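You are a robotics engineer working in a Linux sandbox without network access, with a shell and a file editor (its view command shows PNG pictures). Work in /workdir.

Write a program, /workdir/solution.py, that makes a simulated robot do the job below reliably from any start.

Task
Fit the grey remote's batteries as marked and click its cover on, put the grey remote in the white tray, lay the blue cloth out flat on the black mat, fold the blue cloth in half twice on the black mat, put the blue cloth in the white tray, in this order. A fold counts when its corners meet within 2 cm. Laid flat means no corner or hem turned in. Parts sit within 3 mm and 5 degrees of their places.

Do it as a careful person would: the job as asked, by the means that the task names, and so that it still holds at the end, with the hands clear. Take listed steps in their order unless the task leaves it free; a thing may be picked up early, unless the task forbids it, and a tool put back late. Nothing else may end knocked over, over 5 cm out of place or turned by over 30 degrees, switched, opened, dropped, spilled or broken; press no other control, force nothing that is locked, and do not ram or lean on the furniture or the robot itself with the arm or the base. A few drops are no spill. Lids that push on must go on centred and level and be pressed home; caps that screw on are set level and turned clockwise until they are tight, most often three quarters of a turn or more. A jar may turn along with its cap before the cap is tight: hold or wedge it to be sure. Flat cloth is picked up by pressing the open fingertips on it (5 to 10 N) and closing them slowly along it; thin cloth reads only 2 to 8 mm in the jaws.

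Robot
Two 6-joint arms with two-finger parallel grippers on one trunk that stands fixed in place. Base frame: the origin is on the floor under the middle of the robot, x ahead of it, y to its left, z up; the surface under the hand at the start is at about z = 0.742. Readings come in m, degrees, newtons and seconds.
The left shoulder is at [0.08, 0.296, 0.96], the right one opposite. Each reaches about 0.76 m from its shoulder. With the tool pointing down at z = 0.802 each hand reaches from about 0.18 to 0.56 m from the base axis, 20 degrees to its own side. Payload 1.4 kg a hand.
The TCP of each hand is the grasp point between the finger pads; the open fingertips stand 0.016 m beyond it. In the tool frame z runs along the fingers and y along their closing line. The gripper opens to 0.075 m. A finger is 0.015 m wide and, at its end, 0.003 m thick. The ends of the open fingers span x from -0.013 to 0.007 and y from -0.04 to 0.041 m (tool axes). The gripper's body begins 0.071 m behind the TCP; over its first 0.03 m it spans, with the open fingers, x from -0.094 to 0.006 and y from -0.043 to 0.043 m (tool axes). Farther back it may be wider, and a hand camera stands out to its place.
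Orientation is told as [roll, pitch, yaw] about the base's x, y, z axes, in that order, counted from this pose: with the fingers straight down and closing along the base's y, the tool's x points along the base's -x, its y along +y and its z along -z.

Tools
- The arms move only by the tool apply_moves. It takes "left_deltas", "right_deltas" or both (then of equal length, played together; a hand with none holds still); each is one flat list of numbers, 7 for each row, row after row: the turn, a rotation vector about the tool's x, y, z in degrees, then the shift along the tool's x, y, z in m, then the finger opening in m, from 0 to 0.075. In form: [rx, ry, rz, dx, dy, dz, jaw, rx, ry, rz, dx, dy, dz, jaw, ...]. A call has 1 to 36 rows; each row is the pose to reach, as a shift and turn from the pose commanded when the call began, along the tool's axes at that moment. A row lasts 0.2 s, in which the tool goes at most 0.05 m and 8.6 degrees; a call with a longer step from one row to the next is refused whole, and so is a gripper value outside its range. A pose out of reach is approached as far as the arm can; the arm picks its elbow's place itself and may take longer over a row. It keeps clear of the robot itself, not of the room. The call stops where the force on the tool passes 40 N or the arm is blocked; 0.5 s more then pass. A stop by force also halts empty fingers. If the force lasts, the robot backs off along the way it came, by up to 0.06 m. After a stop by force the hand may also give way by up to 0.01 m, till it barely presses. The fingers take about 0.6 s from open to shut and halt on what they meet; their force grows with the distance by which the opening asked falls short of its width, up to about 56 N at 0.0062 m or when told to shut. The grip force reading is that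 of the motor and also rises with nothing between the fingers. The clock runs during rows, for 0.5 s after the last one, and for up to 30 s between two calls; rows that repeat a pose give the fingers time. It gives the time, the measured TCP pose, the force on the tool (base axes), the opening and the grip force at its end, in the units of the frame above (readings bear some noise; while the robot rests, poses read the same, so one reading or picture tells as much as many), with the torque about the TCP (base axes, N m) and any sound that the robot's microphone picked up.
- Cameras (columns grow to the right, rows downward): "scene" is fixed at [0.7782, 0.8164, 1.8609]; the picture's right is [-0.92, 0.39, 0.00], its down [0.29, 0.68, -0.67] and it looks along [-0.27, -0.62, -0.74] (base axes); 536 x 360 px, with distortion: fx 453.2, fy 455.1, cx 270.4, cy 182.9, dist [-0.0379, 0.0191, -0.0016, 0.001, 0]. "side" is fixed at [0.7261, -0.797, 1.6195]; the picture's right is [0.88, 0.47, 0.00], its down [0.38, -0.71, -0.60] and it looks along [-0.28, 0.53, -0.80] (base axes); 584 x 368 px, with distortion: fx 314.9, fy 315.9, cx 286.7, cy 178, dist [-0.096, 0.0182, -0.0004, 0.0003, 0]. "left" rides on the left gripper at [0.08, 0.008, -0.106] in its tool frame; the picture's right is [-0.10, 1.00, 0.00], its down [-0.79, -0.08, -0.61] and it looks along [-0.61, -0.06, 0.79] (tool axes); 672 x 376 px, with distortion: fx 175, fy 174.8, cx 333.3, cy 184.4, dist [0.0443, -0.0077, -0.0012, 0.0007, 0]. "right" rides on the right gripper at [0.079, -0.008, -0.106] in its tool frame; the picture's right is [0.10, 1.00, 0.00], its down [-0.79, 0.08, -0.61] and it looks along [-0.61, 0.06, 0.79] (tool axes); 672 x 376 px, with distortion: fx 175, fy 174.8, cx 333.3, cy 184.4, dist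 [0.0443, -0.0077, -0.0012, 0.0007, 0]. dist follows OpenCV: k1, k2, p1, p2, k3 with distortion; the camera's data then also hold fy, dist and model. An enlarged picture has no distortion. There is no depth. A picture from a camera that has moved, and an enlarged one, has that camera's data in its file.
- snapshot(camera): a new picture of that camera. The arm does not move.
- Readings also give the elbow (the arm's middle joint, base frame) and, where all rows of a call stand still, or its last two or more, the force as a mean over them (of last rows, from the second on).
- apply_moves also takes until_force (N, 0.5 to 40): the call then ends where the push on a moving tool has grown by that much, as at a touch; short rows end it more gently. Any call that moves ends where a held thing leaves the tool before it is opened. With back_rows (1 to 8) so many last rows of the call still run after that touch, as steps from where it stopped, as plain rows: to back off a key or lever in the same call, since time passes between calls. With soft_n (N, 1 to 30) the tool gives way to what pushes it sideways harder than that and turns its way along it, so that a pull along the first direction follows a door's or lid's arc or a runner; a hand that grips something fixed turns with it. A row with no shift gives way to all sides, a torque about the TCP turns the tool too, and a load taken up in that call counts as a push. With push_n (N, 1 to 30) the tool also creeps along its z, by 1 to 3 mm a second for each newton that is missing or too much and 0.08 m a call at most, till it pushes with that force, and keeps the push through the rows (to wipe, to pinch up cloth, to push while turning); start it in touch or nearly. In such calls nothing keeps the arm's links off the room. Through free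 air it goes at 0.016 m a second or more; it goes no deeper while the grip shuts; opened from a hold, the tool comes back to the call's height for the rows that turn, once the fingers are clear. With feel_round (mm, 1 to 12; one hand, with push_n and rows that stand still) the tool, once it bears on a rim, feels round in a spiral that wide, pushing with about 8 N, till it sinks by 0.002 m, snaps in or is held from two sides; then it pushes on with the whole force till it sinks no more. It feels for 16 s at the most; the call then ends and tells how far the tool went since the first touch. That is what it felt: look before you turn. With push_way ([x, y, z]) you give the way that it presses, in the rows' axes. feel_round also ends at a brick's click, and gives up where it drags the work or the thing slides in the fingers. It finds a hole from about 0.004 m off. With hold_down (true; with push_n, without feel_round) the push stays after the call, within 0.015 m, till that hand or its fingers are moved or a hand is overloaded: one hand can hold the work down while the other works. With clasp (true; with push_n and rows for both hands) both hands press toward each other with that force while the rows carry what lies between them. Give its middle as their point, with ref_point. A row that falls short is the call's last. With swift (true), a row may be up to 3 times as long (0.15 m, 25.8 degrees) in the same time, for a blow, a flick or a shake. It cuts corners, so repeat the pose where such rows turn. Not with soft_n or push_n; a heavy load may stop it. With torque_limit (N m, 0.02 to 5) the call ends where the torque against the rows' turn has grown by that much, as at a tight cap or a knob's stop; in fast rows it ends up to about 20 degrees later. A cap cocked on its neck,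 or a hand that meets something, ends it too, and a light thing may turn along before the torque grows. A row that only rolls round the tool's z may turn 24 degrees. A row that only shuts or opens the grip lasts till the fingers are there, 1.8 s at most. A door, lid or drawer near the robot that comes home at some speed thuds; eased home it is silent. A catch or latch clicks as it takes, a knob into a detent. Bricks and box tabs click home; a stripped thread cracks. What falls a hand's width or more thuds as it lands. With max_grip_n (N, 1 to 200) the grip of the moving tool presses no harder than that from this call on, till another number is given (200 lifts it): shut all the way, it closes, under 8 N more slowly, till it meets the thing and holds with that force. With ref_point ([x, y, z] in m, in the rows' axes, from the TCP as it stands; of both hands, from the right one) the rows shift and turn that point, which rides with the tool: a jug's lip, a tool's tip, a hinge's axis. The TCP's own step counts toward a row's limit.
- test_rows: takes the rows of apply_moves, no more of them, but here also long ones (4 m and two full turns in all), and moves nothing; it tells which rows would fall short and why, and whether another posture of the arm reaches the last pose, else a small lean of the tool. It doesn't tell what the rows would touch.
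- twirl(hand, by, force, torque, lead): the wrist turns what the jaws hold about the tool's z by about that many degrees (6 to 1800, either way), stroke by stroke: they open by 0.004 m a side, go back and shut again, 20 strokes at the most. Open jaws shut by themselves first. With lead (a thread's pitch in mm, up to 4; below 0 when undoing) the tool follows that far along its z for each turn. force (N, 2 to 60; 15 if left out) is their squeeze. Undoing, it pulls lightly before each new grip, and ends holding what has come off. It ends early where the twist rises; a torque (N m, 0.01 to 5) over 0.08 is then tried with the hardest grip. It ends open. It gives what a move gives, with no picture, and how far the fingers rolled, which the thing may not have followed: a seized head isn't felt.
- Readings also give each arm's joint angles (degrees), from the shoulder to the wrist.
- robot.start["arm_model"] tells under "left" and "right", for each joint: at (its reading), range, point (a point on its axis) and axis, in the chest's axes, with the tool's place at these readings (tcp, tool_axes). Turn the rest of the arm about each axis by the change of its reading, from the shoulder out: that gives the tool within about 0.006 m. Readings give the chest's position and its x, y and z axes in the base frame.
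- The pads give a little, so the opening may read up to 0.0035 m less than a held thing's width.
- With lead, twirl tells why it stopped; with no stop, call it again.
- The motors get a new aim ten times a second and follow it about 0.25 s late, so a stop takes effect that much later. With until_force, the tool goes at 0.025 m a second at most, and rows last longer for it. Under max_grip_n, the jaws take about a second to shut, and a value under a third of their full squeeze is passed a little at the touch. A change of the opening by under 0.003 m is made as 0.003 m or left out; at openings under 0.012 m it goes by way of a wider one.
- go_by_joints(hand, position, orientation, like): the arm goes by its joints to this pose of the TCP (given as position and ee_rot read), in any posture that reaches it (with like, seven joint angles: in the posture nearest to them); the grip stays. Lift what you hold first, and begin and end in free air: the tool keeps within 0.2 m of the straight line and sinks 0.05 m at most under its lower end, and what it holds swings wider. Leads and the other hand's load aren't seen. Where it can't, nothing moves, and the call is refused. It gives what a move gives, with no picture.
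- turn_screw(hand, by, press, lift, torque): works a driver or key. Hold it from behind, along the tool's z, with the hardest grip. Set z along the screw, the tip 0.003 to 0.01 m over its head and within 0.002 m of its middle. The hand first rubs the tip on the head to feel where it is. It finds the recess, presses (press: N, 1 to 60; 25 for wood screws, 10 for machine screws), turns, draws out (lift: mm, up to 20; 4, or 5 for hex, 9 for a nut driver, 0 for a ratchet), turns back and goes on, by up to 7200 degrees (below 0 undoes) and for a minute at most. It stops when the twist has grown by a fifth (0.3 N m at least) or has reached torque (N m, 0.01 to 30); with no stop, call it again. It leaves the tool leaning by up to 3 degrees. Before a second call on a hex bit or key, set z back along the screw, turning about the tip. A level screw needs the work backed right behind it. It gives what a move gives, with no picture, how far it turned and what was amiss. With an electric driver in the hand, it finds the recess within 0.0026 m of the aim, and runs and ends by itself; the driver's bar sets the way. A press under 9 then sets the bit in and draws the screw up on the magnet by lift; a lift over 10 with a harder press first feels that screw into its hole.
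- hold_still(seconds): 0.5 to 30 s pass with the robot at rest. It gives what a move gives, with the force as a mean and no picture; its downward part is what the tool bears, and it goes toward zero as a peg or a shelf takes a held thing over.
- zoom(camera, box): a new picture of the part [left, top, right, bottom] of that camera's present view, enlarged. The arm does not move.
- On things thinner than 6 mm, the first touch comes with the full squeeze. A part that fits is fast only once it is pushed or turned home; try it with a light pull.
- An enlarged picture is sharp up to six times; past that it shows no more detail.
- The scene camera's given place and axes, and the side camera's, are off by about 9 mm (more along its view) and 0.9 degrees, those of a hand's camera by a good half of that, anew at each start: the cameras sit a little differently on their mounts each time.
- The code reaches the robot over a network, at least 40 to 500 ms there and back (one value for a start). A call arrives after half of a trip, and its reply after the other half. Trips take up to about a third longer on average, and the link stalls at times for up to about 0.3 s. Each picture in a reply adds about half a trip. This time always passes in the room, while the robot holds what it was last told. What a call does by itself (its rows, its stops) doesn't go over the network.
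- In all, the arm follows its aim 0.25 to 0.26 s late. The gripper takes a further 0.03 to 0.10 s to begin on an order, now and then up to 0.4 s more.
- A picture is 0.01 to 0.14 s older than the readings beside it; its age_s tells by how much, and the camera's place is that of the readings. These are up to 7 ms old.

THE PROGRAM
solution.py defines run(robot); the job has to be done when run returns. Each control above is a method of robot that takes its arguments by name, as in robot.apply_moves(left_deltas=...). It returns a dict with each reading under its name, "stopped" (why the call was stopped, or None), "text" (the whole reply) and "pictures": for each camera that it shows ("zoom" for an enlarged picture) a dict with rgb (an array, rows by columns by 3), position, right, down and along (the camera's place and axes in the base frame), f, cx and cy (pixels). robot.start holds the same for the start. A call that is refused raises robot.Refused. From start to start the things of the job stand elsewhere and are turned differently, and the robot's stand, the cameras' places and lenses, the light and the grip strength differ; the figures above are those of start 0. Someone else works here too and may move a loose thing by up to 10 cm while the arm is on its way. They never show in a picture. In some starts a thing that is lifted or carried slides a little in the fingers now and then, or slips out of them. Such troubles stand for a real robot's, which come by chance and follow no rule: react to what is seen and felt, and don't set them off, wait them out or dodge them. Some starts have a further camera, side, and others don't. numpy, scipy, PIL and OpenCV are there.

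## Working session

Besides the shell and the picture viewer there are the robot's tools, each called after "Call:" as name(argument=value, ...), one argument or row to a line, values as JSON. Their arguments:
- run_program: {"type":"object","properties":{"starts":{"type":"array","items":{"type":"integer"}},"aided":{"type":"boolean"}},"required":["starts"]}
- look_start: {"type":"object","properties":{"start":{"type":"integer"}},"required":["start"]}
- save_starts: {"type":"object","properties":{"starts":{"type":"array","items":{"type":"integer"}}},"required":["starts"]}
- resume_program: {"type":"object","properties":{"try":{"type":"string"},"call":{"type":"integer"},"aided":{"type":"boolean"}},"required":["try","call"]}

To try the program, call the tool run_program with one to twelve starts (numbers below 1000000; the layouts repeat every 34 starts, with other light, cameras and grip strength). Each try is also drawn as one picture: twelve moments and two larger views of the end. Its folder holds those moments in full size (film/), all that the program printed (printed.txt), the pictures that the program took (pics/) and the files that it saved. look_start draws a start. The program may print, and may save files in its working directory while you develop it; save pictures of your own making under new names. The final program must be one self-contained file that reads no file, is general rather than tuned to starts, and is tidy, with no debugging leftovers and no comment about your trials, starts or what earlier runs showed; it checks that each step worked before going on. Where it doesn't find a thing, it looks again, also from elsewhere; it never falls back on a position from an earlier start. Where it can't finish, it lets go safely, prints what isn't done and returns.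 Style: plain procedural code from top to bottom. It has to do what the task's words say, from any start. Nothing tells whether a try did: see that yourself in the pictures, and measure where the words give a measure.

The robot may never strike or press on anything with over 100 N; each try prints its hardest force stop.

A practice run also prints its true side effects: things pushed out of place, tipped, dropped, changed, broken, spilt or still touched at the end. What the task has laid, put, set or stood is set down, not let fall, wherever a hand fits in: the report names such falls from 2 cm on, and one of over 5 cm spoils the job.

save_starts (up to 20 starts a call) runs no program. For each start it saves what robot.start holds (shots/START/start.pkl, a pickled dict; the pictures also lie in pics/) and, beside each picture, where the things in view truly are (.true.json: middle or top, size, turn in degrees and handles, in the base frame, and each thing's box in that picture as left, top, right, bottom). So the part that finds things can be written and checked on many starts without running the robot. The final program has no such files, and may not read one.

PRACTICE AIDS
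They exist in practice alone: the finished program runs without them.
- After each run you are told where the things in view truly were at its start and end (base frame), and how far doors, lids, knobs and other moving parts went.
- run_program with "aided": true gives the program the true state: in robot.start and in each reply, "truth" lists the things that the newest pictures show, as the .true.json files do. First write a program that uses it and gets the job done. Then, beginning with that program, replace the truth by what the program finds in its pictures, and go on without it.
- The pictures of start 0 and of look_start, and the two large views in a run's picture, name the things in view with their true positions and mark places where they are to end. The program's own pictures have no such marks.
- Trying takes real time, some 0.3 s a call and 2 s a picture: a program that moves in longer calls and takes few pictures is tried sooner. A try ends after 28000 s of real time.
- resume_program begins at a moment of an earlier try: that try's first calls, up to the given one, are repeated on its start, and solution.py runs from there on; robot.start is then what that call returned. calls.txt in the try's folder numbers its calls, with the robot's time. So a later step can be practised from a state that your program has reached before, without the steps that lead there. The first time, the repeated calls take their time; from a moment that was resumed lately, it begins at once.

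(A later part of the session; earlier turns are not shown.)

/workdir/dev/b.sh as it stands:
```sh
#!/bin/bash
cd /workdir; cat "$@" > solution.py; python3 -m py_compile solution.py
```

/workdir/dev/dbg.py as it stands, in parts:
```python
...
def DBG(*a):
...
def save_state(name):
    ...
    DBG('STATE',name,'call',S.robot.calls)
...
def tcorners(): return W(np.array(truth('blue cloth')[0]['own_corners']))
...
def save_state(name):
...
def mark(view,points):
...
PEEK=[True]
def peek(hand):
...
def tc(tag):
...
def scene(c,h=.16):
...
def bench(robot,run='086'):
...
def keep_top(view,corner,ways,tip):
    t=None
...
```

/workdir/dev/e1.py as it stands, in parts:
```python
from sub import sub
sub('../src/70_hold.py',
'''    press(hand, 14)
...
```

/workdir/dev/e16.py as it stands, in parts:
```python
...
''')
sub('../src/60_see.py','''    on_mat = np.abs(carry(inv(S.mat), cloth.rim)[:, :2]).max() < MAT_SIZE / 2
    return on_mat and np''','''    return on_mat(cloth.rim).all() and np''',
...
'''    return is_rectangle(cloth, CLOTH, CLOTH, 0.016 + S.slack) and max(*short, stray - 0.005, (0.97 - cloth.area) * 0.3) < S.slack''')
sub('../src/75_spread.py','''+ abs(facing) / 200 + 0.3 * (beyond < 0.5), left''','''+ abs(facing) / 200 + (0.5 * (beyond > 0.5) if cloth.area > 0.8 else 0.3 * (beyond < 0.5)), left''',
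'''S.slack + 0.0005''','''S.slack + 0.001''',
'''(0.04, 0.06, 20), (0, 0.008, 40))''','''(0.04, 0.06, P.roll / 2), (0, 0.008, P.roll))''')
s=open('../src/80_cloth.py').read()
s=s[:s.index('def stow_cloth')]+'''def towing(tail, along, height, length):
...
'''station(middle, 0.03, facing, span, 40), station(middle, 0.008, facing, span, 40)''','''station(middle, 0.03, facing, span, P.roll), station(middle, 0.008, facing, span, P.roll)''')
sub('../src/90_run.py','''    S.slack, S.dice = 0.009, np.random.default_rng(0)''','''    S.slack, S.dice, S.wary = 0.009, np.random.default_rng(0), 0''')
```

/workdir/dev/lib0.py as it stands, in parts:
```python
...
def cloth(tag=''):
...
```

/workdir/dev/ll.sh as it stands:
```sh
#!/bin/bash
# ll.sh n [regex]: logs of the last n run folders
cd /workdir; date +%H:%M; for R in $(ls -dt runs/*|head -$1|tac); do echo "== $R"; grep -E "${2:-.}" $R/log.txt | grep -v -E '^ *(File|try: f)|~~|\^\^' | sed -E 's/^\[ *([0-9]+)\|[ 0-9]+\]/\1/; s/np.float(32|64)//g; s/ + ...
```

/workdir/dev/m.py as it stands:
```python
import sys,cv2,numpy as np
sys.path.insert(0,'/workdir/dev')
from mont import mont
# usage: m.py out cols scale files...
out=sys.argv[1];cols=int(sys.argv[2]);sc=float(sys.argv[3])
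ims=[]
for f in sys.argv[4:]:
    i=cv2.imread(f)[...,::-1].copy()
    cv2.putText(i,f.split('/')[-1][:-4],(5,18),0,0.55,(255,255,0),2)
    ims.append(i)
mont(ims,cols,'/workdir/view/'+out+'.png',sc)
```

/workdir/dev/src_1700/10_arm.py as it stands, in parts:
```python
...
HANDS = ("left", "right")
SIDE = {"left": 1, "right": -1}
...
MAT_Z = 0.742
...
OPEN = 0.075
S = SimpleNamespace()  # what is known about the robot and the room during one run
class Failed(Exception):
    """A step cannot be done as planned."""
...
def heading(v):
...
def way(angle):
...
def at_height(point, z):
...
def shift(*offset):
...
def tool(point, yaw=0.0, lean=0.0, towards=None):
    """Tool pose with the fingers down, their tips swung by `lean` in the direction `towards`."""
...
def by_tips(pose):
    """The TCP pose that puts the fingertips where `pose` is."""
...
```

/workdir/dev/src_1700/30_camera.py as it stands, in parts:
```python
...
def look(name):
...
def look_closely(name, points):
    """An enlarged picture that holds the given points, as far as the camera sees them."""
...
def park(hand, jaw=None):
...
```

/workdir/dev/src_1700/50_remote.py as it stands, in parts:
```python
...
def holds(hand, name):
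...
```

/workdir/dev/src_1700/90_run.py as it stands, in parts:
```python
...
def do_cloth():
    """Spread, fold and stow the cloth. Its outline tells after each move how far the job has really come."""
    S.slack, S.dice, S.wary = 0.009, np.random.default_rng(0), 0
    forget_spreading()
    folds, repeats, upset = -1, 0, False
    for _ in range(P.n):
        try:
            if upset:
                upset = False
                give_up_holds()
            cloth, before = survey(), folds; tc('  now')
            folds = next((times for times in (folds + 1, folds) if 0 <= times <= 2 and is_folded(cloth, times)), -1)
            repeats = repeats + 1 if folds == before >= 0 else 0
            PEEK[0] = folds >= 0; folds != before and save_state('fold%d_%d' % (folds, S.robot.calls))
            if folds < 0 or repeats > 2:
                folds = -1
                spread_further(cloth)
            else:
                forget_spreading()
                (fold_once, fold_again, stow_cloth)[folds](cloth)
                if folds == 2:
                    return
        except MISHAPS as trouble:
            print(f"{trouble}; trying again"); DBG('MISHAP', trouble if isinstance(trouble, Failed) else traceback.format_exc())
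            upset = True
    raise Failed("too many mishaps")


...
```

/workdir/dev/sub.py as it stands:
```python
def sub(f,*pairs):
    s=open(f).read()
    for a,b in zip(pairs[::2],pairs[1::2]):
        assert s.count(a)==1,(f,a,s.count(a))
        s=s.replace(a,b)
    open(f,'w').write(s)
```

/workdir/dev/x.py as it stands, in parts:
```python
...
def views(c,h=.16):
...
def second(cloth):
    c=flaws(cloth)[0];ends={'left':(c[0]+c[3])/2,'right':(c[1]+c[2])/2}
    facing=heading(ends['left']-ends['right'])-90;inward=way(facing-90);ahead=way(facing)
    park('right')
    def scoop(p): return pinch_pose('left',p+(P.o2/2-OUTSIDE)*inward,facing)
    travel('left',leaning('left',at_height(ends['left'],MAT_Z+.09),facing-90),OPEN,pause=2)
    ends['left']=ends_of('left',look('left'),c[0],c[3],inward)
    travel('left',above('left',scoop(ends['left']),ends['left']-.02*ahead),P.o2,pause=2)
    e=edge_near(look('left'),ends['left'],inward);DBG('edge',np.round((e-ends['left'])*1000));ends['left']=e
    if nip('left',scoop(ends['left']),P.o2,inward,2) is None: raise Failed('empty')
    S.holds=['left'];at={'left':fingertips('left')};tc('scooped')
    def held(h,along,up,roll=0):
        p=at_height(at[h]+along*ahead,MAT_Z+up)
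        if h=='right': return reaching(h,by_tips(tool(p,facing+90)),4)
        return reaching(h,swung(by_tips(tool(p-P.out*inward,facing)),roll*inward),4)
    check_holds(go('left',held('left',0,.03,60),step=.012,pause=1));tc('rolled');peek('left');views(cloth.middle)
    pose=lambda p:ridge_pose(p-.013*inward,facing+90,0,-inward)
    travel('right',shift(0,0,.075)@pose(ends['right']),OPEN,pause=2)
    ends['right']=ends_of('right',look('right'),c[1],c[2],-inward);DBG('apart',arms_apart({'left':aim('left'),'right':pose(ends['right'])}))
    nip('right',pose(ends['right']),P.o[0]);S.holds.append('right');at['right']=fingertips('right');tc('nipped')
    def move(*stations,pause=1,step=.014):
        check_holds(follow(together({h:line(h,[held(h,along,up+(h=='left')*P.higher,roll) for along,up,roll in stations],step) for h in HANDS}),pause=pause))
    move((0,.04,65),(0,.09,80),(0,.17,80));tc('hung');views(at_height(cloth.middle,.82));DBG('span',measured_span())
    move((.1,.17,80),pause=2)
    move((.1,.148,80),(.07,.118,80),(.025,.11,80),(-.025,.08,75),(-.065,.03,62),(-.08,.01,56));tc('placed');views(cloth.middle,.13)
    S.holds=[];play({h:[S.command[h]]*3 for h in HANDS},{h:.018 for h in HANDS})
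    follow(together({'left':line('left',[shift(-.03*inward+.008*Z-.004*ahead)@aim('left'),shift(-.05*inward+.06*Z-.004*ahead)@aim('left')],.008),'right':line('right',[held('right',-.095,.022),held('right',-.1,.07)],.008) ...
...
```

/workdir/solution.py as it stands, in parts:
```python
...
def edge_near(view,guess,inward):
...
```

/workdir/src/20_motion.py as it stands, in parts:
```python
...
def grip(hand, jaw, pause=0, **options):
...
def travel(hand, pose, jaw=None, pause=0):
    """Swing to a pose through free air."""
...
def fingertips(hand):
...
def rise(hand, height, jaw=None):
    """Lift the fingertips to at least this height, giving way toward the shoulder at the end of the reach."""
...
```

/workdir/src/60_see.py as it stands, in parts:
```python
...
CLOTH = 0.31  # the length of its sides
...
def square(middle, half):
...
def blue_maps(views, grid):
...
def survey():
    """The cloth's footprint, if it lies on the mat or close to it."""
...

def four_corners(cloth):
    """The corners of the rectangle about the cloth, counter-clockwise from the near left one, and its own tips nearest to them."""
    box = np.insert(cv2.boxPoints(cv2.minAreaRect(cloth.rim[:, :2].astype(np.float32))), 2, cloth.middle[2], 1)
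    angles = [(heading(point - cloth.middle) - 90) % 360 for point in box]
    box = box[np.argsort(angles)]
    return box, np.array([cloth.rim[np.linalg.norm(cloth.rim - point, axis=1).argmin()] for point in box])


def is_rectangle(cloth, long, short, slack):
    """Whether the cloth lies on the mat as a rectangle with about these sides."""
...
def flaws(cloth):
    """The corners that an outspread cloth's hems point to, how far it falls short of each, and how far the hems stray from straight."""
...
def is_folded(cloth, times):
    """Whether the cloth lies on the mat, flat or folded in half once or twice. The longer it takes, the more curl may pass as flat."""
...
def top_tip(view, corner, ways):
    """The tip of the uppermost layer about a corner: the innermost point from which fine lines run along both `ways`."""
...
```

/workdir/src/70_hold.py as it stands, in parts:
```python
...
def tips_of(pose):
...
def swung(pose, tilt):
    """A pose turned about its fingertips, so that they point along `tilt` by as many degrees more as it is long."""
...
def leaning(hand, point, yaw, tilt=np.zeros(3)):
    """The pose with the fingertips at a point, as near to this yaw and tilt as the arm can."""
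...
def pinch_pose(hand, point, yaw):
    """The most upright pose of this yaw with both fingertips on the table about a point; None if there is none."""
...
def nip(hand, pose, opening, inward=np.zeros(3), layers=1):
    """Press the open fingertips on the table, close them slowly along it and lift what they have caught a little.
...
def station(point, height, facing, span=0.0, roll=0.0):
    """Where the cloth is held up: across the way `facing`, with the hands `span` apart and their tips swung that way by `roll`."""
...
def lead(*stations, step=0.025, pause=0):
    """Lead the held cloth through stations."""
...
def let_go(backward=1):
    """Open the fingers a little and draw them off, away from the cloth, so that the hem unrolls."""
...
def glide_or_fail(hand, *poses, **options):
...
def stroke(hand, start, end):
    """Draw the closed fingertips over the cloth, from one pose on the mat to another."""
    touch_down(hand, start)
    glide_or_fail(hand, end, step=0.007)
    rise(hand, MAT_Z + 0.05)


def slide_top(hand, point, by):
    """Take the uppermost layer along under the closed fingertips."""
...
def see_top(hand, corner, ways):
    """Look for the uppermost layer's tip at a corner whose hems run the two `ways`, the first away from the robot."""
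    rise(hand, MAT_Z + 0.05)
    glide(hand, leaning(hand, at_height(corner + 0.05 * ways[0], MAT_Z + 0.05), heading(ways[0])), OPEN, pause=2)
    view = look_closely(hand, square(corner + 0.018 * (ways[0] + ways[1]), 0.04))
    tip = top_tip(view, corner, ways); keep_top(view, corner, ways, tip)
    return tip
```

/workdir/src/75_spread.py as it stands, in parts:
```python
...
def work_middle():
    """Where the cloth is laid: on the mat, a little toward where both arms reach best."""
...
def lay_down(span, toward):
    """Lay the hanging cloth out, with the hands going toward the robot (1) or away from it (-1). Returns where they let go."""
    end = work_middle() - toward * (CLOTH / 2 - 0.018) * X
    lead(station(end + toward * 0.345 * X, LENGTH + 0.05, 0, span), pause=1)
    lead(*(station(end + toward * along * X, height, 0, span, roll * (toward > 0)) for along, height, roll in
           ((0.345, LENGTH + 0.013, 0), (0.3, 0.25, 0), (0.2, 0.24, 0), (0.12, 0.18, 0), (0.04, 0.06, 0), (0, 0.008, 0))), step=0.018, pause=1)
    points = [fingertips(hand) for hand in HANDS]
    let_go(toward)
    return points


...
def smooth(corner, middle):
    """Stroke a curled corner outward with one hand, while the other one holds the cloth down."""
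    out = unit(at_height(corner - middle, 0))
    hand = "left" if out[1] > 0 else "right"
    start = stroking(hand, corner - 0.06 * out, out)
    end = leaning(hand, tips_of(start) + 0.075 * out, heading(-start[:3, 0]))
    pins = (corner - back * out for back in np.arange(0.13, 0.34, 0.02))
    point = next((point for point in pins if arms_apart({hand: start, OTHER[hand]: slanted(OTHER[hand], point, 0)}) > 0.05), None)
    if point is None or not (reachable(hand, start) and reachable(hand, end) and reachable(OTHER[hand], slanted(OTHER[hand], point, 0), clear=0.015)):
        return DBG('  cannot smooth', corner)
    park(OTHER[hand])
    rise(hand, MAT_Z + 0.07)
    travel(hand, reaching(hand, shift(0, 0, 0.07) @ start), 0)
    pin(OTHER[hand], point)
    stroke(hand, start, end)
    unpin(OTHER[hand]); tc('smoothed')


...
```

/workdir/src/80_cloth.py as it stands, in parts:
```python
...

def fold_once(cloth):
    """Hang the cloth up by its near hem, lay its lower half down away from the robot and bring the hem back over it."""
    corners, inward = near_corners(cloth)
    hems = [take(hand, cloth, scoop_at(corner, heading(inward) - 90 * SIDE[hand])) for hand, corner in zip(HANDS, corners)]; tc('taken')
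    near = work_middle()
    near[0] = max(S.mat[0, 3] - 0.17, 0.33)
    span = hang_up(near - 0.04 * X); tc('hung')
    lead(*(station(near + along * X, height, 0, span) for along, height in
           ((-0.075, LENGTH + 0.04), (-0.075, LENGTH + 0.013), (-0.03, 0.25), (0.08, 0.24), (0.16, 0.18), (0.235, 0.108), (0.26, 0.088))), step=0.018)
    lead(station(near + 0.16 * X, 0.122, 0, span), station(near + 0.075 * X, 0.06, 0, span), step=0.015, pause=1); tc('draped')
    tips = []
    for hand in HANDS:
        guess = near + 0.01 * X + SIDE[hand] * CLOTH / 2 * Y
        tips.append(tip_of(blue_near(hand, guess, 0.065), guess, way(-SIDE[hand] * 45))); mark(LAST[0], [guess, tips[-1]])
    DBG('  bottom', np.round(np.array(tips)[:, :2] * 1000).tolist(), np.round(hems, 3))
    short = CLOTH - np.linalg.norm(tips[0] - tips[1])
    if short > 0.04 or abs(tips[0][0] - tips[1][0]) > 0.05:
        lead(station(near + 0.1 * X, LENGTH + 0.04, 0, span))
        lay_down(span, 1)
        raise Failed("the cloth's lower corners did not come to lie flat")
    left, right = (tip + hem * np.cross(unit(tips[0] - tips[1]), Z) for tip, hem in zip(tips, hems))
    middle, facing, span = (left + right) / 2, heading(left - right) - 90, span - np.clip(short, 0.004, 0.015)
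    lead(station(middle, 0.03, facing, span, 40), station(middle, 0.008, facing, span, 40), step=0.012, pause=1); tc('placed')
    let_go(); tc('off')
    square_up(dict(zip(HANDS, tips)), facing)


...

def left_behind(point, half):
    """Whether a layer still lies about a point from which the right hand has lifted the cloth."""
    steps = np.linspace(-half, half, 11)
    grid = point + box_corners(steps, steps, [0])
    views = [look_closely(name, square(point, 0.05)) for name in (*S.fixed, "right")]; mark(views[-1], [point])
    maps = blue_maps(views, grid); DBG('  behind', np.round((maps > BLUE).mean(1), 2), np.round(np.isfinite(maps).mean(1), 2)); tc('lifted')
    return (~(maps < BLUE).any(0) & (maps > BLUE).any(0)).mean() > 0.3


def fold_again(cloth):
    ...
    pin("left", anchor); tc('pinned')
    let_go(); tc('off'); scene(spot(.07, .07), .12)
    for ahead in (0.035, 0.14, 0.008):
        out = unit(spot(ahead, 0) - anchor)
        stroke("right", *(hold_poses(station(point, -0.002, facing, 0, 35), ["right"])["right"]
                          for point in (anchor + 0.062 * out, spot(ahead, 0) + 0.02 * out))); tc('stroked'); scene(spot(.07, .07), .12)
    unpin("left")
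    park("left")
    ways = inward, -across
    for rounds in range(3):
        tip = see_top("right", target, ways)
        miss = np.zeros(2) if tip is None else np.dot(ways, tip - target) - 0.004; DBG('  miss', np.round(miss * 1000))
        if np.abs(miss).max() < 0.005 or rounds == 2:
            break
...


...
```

View /workdir/view/a.png

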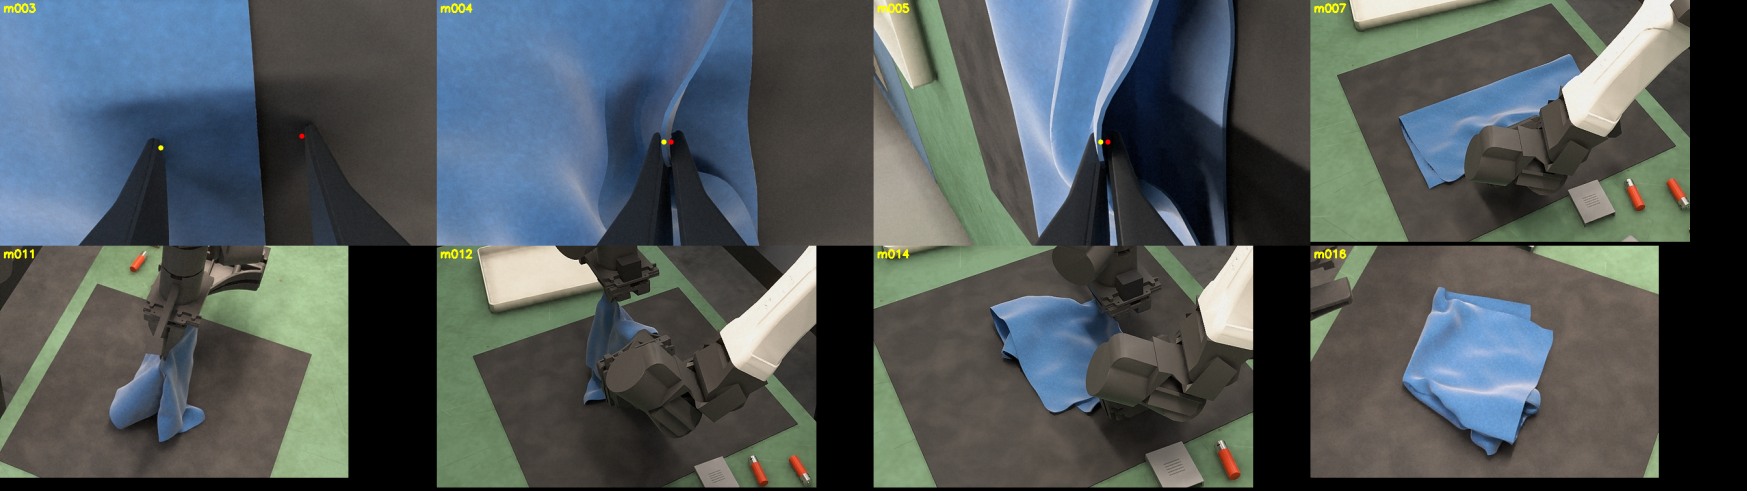

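```bash
cd /workdir; python3 - <<'E'
import sys;sys.path.insert(0,'dev')
from sub import sub
sub('dev/x.py',"    park('right')\n    def scoop","    slide_top('right',ends['left']+.075*inward,.014*inward);park('right')\n    def scoop","by_tips(tool(p,facing+90)),4)","swung(by_tips(tool(p,facing+90)),-10*inward),4)","facing+90,0,-inward)","facing+90,10,-inward)",
"tc('rolled');peek('left');views(cloth.middle)","tc('rolled');peek('left');views(cloth.middle)\n    if abs(tcorners()[0,0]-tcorners()[3,0])<0: return")
E
dev/b.sh src/[1-9]*.py dev/dbg.py dev/x.py
```

```text
(no output)
```

Call:
resume_program(
  try="112_start71",
  call=279,
  aided=true,
)

```text
start 71: the program ran to its end; ended at 517 s after 84 calls; force stops 0; side effects: none; picture: runs/119_start71/film.png
truly, at the start (base frame, m): grey remote middle [0.436, 0.326, 0.751], turned -77.0 degrees; red battery middle [0.387, 0.179, 0.747], turned -101.0 degrees; red battery middle [0.33, 0.211, 0.747], turned 83.0 degrees; battery cover middle [0.448, 0.161, 0.747], turned 85.0 degrees; white tray top [0.464, -0.469, 0.744], turned -98.0 degrees; blue cloth middle [0.659, 0.265, 0.759], its own corners [[0.579, 0.303, 0.741], [0.588, 0.209, 0.741], [0.729, 0.256, 0.741], [0.651, 0.355, 0.741]], 25% lying open; black mat top [0.486, -0.08, 0.742], turned -90.0 degrees; battery rest middle [0.319, 0.3, 0.745], turned -90.0 degrees
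truly, at the end (base frame, m): grey remote middle [0.436, 0.326, 0.751], turned -77.0 degrees; red battery middle [0.387, 0.179, 0.747], turned -101.0 degrees; red battery middle [0.33, 0.211, 0.747], turned 83.0 degrees; battery cover middle [0.448, 0.161, 0.747], turned 85.0 degrees; white tray top [0.464, -0.469, 0.744], turned -98.0 degrees; blue cloth middle [0.461, -0.061, 0.748], its own corners [[0.513, 0.024, 0.743], [0.52, 0.015, 0.744], [0.552, 0.008, 0.743], [0.527, 0.013, 0.753]], 28% lying open; black mat top [0.486, -0.08, 0.742], turned -90.0 degrees; battery rest middle [0.319, 0.3, 0.745], turned -90.0 degrees; white tray middle [0.464, -0.469, 0.752], turned -98.0 degrees
```

```bash
cd /workdir; W=220 dev/ll.sh 1 | tail -n +4; R=$(ls -dt runs/*|head -1); python3 dev/m.py a 4 0.65 $(ls $R/m0{03,04,05,11,12,13,14,16}.png 2>/dev/null)
```

```text
419 now [[324,23,1],[327,9,5],[642,25,1],[633,22,11]] open 0.52 top 16 d [14,15,306,309,315,318]
430 slid right [ 0. -14.] rest [-2. -0.]
433 slid [[330,21,1],[327,9,5],[642,25,1],[628,19,12]] open 0.5 top 16 d [13,19,298,301,312,315]
443 edge [ 0. -0. 0.]
453 >> 31 left tool
462 nip left 0.04 gap 0.0019 in -1 up -1 [(-0.7),(-0.9),(-0.4),(-3.4),(-0.7),(-0.2)]
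462 scooped [[336,23,1],[335,13,3],[630,28,1],[614,23,11]] open 0.48 top 26 d [10,20,278,279,294,295]
465 rolled [[336,23,1],[336,13,3],[625,29,1],[608,24,13]] open 0.48 top 38 d [10,21,272,272,289,289]
472 apart 0.05056939505068418
480 >> 54 left tool
491 nip right 0.04 gap 0.0019 in 0 up -3 [(0),(0),(0),(0),(0),(0)]
491 nipped [[341,10,3],[338,5,4],[626,24,1],[607,18,12]] open 0.45 top 38 d [6,23,266,269,285,289]
494 hung [[457,29,51],[454,25,48],[521,13,35],[525,25,73]] open 0.12 top 189 d [6,40,68,69,72,75]
494 span 0.11227393151377556
503 placed [[514,28,1],[521,19,2],[553,12,1],[528,18,11]] open 0.27 top 36 d [11,11,20,28,33,42]
509 off [[514,28,1],[521,19,2],[553,12,1],[528,17,11]] open 0.28 top 27 d [11,12,20,27,33,42]
515 SURVEY 15 area 0.27 [(0,106,3),(1,108,3),(2,158,5),(3,89,2),(4,99,4)]
515 now [[514,28,1],[521,19,2],[553,12,1],[528,17,11]] open 0.28 top 27 d [11,12,20,27,33,42]
515 STATE f2 call 84
```

View /workdir/view/a.png

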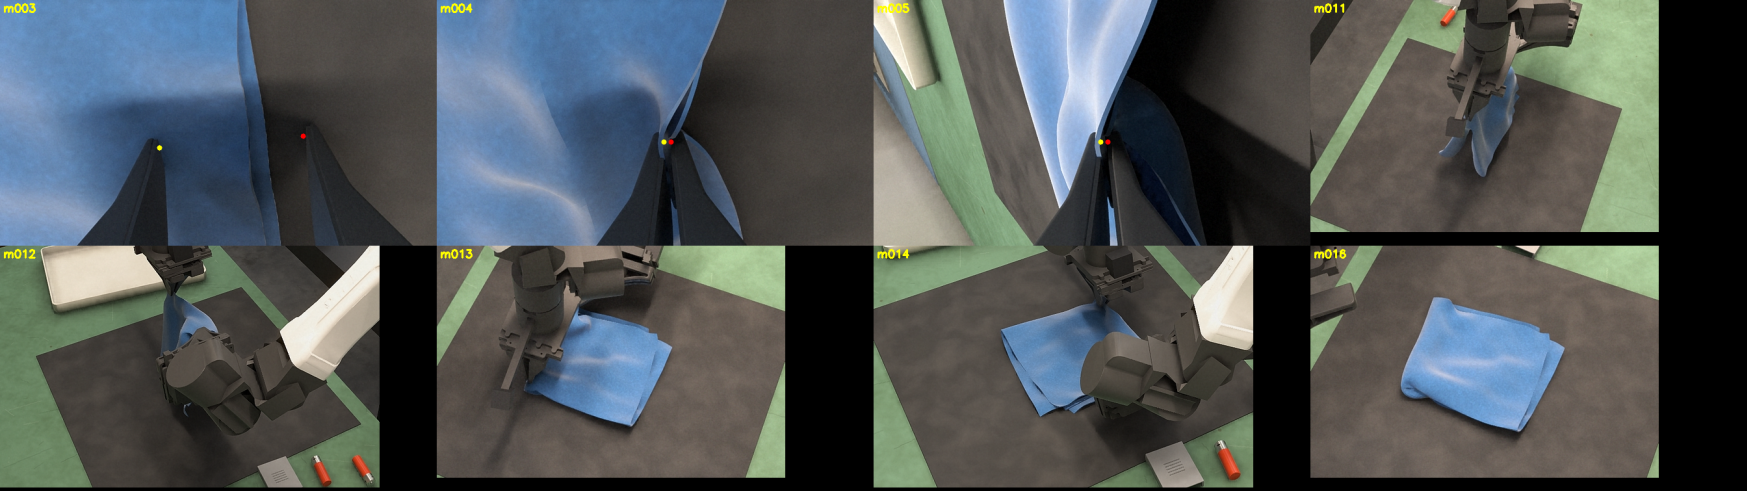

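```bash
cd /workdir; cp dev/x.py dev/x2_midline.py
python3 - <<'E'
import sys;sys.path.insert(0,'dev')
from sub import sub
s=open('src/80_cloth.py').read()
a,b=s.index('def fold_once'),s.index('def left_behind')
s=s[:a]+'''def pinch_midline(hand, near, far, facing):
    """Pinch up a ridge at the middle of a side hem. What the hem lacks in length lies in wrinkles at the end that was laid last."""
    ahead, inward = way(facing), way(facing - 90 * SIDE[hand])
    travel(hand, leaning(hand, at_height((near + far) / 2, MAT_Z + 0.075), heading(inward)), OPEN, pause=2)
    view = look(hand)
    near, far = edge_near(view, near + 0.03 * inward, ahead), edge_near(view, far + 0.03 * inward, -ahead)
    lacking = max(CLOTH - np.linalg.norm(far - near), 0)
    middle = edge_near(view, (near + far) / 2 - 0.03 * inward - 0.4 * lacking * S.laid_toward * ahead, inward); mark(view, [near, far, middle]); DBG('  lacking', round(lacking * 1000), S.laid_toward)
    pose = pinch_pose(hand, middle + 0.013 * inward, heading(inward))
    if pose is None or nip(hand, pose, 0.04) is None:
        raise Failed("the cloth could not be pinched")
    S.holds.append(hand)


def fold_once(cloth):
    """Lift the cloth by its midline, so that it hangs doubled, and lay it down with the hems trailing toward the robot."""
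    corners = flaws(cloth)[0]
    facing = heading(corners[0] + corners[3] - corners[1] - corners[2]) - 90
    pinch_midline("left", corners[0], corners[3], facing)
    pinch_midline("right", corners[1], corners[2], facing); tc('taken')
    left, right = (fingertips(hand) for hand in HANDS)
    span = np.linalg.norm(left - right)
    S.station = station((left + right) / 2, 0.012, heading(left - right) - 90, span)
    hems = work_middle()
    hems[0] = max(S.mat[0, 3] - 0.17, 0.335)
    lead(S.station + [0, 0, 0.16, 0, 0, 0], station(hems - 0.045 * X, 0.17, 0, span), step=0.018, pause=2); tc('hung')
    lead(*(station(hems + along * X, height, 0, span) for along, height in
           ((-0.045, 0.148), (-0.015, 0.118), (0.03, 0.11), (0.08, 0.08), (0.12, 0.03), (0.135, 0.01))), step=0.014, pause=1); tc('placed')
    let_go(-1); tc('off')
    cloth = survey(); scene(cloth.middle)
    if is_rectangle(cloth, CLOTH, CLOTH / 2, 0.045):
        square_up(cloth)


def square_up(cloth):
    """Slide the upper corners of the once folded cloth till they lie just inside the lower ones."""
    corners = flaws(cloth)[0]
    facing = heading(corners[0] - corners[1]) - 90
    for hand, corner, fold in (("right", corners[1], corners[2]), ("left", corners[0], corners[3])):
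        ways = np.array([way(facing), way(facing - 90 * SIDE[hand])])
        wanted = np.array([0.003, 0.005 if hand == "left" else 0.002])
        for rounds in range(4):
            corner, inset = see_top(hand, corner, ways)
            overhang = np.array([max(2 * (fold - corner) @ ways[0] - CLOTH, 0), 0])
            miss = np.where(inset < 0.002, -overhang - wanted - 0.002 * (rounds == 0), inset - wanted); DBG('  miss', hand, np.round(inset * 1000), np.round(miss * 1000))
            if np.abs(miss).max() < 0.004 or rounds == 3:
                break
            slide_top(hand, corner + (np.maximum(inset, 0) + np.where(miss < 0, 0.045, 0.024)) @ ways, -miss @ ways)
        rise(hand, MAT_Z + 0.09)


'''+s[b:]
open('src/80_cloth.py','w').write(s)
sub('src/80_cloth.py','''        tip = see_top("right", target, ways)
        miss = np.zeros(2) if tip is None else np.dot(ways, tip - target) - 0.004; DBG('  miss', np.round(miss * 1000))''','''        outer, inset = see_top("right", target, ways)
        miss = np.dot(ways, outer - target) + inset - 0.004; DBG('  miss', np.round(inset * 1000), np.round(miss * 1000))''',
"    ways = inward, -across\n","    ways = np.array([inward, -across])\n")
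sub('src/70_hold.py','''    """Look for the uppermost layer's tip at a corner whose hems run the two `ways`, the first away from the robot."""''','''    """Look at a corner whose hems run the two `ways`, the first away from the robot.

    Returns where its outermost edges meet, and how far inside them the uppermost layer's tip lies."""''',
'''    view = look_closely(hand, square(corner + 0.018 * (ways[0] + ways[1]), 0.04))
    tip = top_tip(view, corner, ways); keep_top(view, corner, ways, tip)
    return tip
''','''    view = look_closely(hand, square(corner + 0.018 * ways.sum(0), 0.045))
    corner = sum(edge_near(view, corner + 0.03 * along, inward) - 0.03 * along for inward, along in (ways, ways[::-1])) - corner
    tip = top_tip(view, corner, ways); keep_top(view, corner, ways, tip)
    return corner, np.zeros(2) if tip is None else ways @ (tip - corner)
''',
'''    glide_or_fail(hand, end, step=0.007)
    rise(hand, MAT_Z + 0.05)''','''    glide_or_fail(hand, end, step=0.007)
    glide_or_fail(hand, shift(0, 0, 0.012) @ end, step=0.003)
    rise(hand, MAT_Z + 0.05)''')
sub('src/60_see.py','def four_corners','''def edge_near(view, guess, inward):
    """Where the cloth begins on the line through `guess` along `inward`."""
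    steps = np.arange(-0.03, 0.03, 0.0005)
    lanes = np.linspace(-0.016, 0.016, 9)[:, None] * np.cross(Z, inward)
    blue = blue_maps([view], at_height(guess, MAT_Z + 0.003) + steps[:, None, None] * inward + lanes)[0]
    begins = (blue[1:] > 0.11) & (blue[:-1] <= 0.11)
    if begins.any(0).sum() < 3:
        raise Failed("the cloth has moved")
    return guess + np.median(steps[begins.argmax(0)][begins.any(0)]) * inward


def four_corners''')
sub('src/75_spread.py','    points = [fingertips(hand) for hand in HANDS]\n','    points, S.laid_toward = [fingertips(hand) for hand in HANDS], toward\n',
'tips_of(start) + 0.075 * out','tips_of(start) + 0.055 * out')
sub('src/90_run.py','S.slack, S.dice, S.wary = 0.009, np.random.default_rng(0), 0','S.slack, S.dice, S.wary, S.laid_toward = 0.009, np.random.default_rng(0), 0, 0')
E
cat > dev/x.py <<'E'
@guard
def run(robot):
    bench(robot,'107');PEEK[0]=True;S.laid_toward=-1
    for times,f in enumerate((fold_once,fold_again,stow_cloth)):
        cloth=survey();tc('now');save_state('f%d'%times)
        if not is_folded(cloth,times): DBG('not folded');break
        f(cloth)
E
dev/b.sh src/[1-9]*.py dev/dbg.py dev/p.py dev/x.py
```

```text
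(no output)
```

Call:
resume_program(
  try="107_start71",
  call=230,
  aided=true,
)

```text
start 71: the program ran to its end; ended at 506 s after 122 calls; force stops 0; side effects: none; picture: runs/120_start71/film.png
truly, at the start (base frame, m): grey remote middle [0.436, 0.326, 0.751], turned -77.0 degrees; red battery middle [0.387, 0.179, 0.747], turned -101.0 degrees; red battery middle [0.33, 0.211, 0.747], turned 83.0 degrees; battery cover middle [0.448, 0.161, 0.747], turned 85.0 degrees; white tray top [0.464, -0.469, 0.744], turned -98.0 degrees; blue cloth middle [0.659, 0.265, 0.759], its own corners [[0.579, 0.303, 0.741], [0.588, 0.209, 0.741], [0.729, 0.256, 0.741], [0.651, 0.355, 0.741]], 25% lying open; black mat top [0.486, -0.08, 0.742], turned -90.0 degrees; battery rest middle [0.319, 0.3, 0.745], turned -90.0 degrees
truly, at the end (base frame, m): grey remote middle [0.436, 0.326, 0.751], turned -77.0 degrees; red battery middle [0.387, 0.179, 0.747], turned -101.0 degrees; red battery middle [0.33, 0.211, 0.747], turned 83.0 degrees; battery cover middle [0.448, 0.161, 0.747], turned 85.0 degrees; white tray top [0.464, -0.469, 0.744], turned -98.0 degrees; blue cloth middle [0.392, -0.058, 0.746], its own corners [[0.332, 0.094, 0.743], [0.325, 0.087, 0.754], [0.307, -0.199, 0.754], [0.33, -0.216, 0.743]], 50% lying open; black mat top [0.486, -0.08, 0.742], turned -90.0 degrees; battery rest middle [0.319, 0.3, 0.745], turned -90.0 degrees
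```

```bash
cd /workdir; T=100 W=200 dev/ll.sh 1 | grep -v -E "left tool|SURVEY|rect" | tail -n +4; R=$(ls -dt runs/*|head -1); python3 dev/m.py a 6 0.45 $(ls $R/m0*.png 2>/dev/null | tail -n +7)
```

```text
364 STATE f0 call 8
364 flaws [ 4. 10. 7. 0.] 7 sides [289. 317. 319. 306.] slack 20
368 lacking 15 -1
389 nip left 0.04 gap 0.0022 in 0 up -2 [(0),(0),(0),(0),(0),(0)]
392 lacking 0 -1
411 nip right 0.04 gap 0.0022 in 0 up -2 [(0),(0),(0),(0),(0),(0)]
411 taken [[623,98,1],[363,118,1],[332,-198,6],[611,-209,7]] open 0.89 top 32 d [261,279,307,318,411,415]
416 hung [[296,99,35],[292,91,34],[294,-217,34],[311,-207,35]] open 0.11 top 188 d [9,20,299,306,308,316]
422 placed [[331,102,1],[325,93,1],[328,-220,13],[332,-213,1]] open 0.48 top 26 d [11,14,306,313,315,322]
426 off [[330,101,1],[324,93,1],[327,-219,13],[332,-213,1]] open 0.5 top 16 d [10,14,306,312,314,320]
434 top [7. 3.] true [[3,1,13],[8,7,1]]
434 miss right [7. 3.] [4. 1.]
447 slid right [-4. -0.] rest [-4. -1.]
450 slid [[330,101,1],[324,93,1],[327,-220,12],[332,-213,1]] open 0.5 top 16 d [10,14,306,313,314,321]
456 top [7. 2.] true [[3,0,12],[8,7,1]]
456 miss right [7. 2.] [ 4. -2.]
461 top [3. 9.] true [[6,1,1],[0,9,1]]
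461 miss left [3. 9.] [-0. 4.]
465 now [[330,101,1],[324,93,1],[327,-220,12],[332,-213,1]] open 0.5 top 16 d [10,14,306,313,314,321]
465 STATE f1 call 89
495 nip right 0.04 gap 0.0019 in 3 up -1 [(-0.4),(-0.1),(0.4),(-6.2),(5.7),(4.6)]
495 taken [[340,82,19],[344,80,23],[311,-199,12],[332,-213,1]] open 0.48 top 26 d [6,28,281,283,294,296]
495 hem 0.034 left [329. 98. 744.] right [ 331. -217. 744.] end [ 358. -173. 744.]
499 behind [0. 0.75 0.96] [0. 1. 1.]
499 lifted [[335,95,9],[342,-6,118],[311,-199,12],[332,-213,1]] open 0.45 top 118 d [28,149,223,238,295,308]
506 back [[333,97,1],[326,90,12],[309,-196,12],[332,-213,1]] open 0.5 top 18 d [15,31,287,294,303,310]
506 Traceback (most recent call last):
 f(cloth)
 raise Failed("a layer stayed behind")
<run_path>.Failed: a layer stayed behind
```

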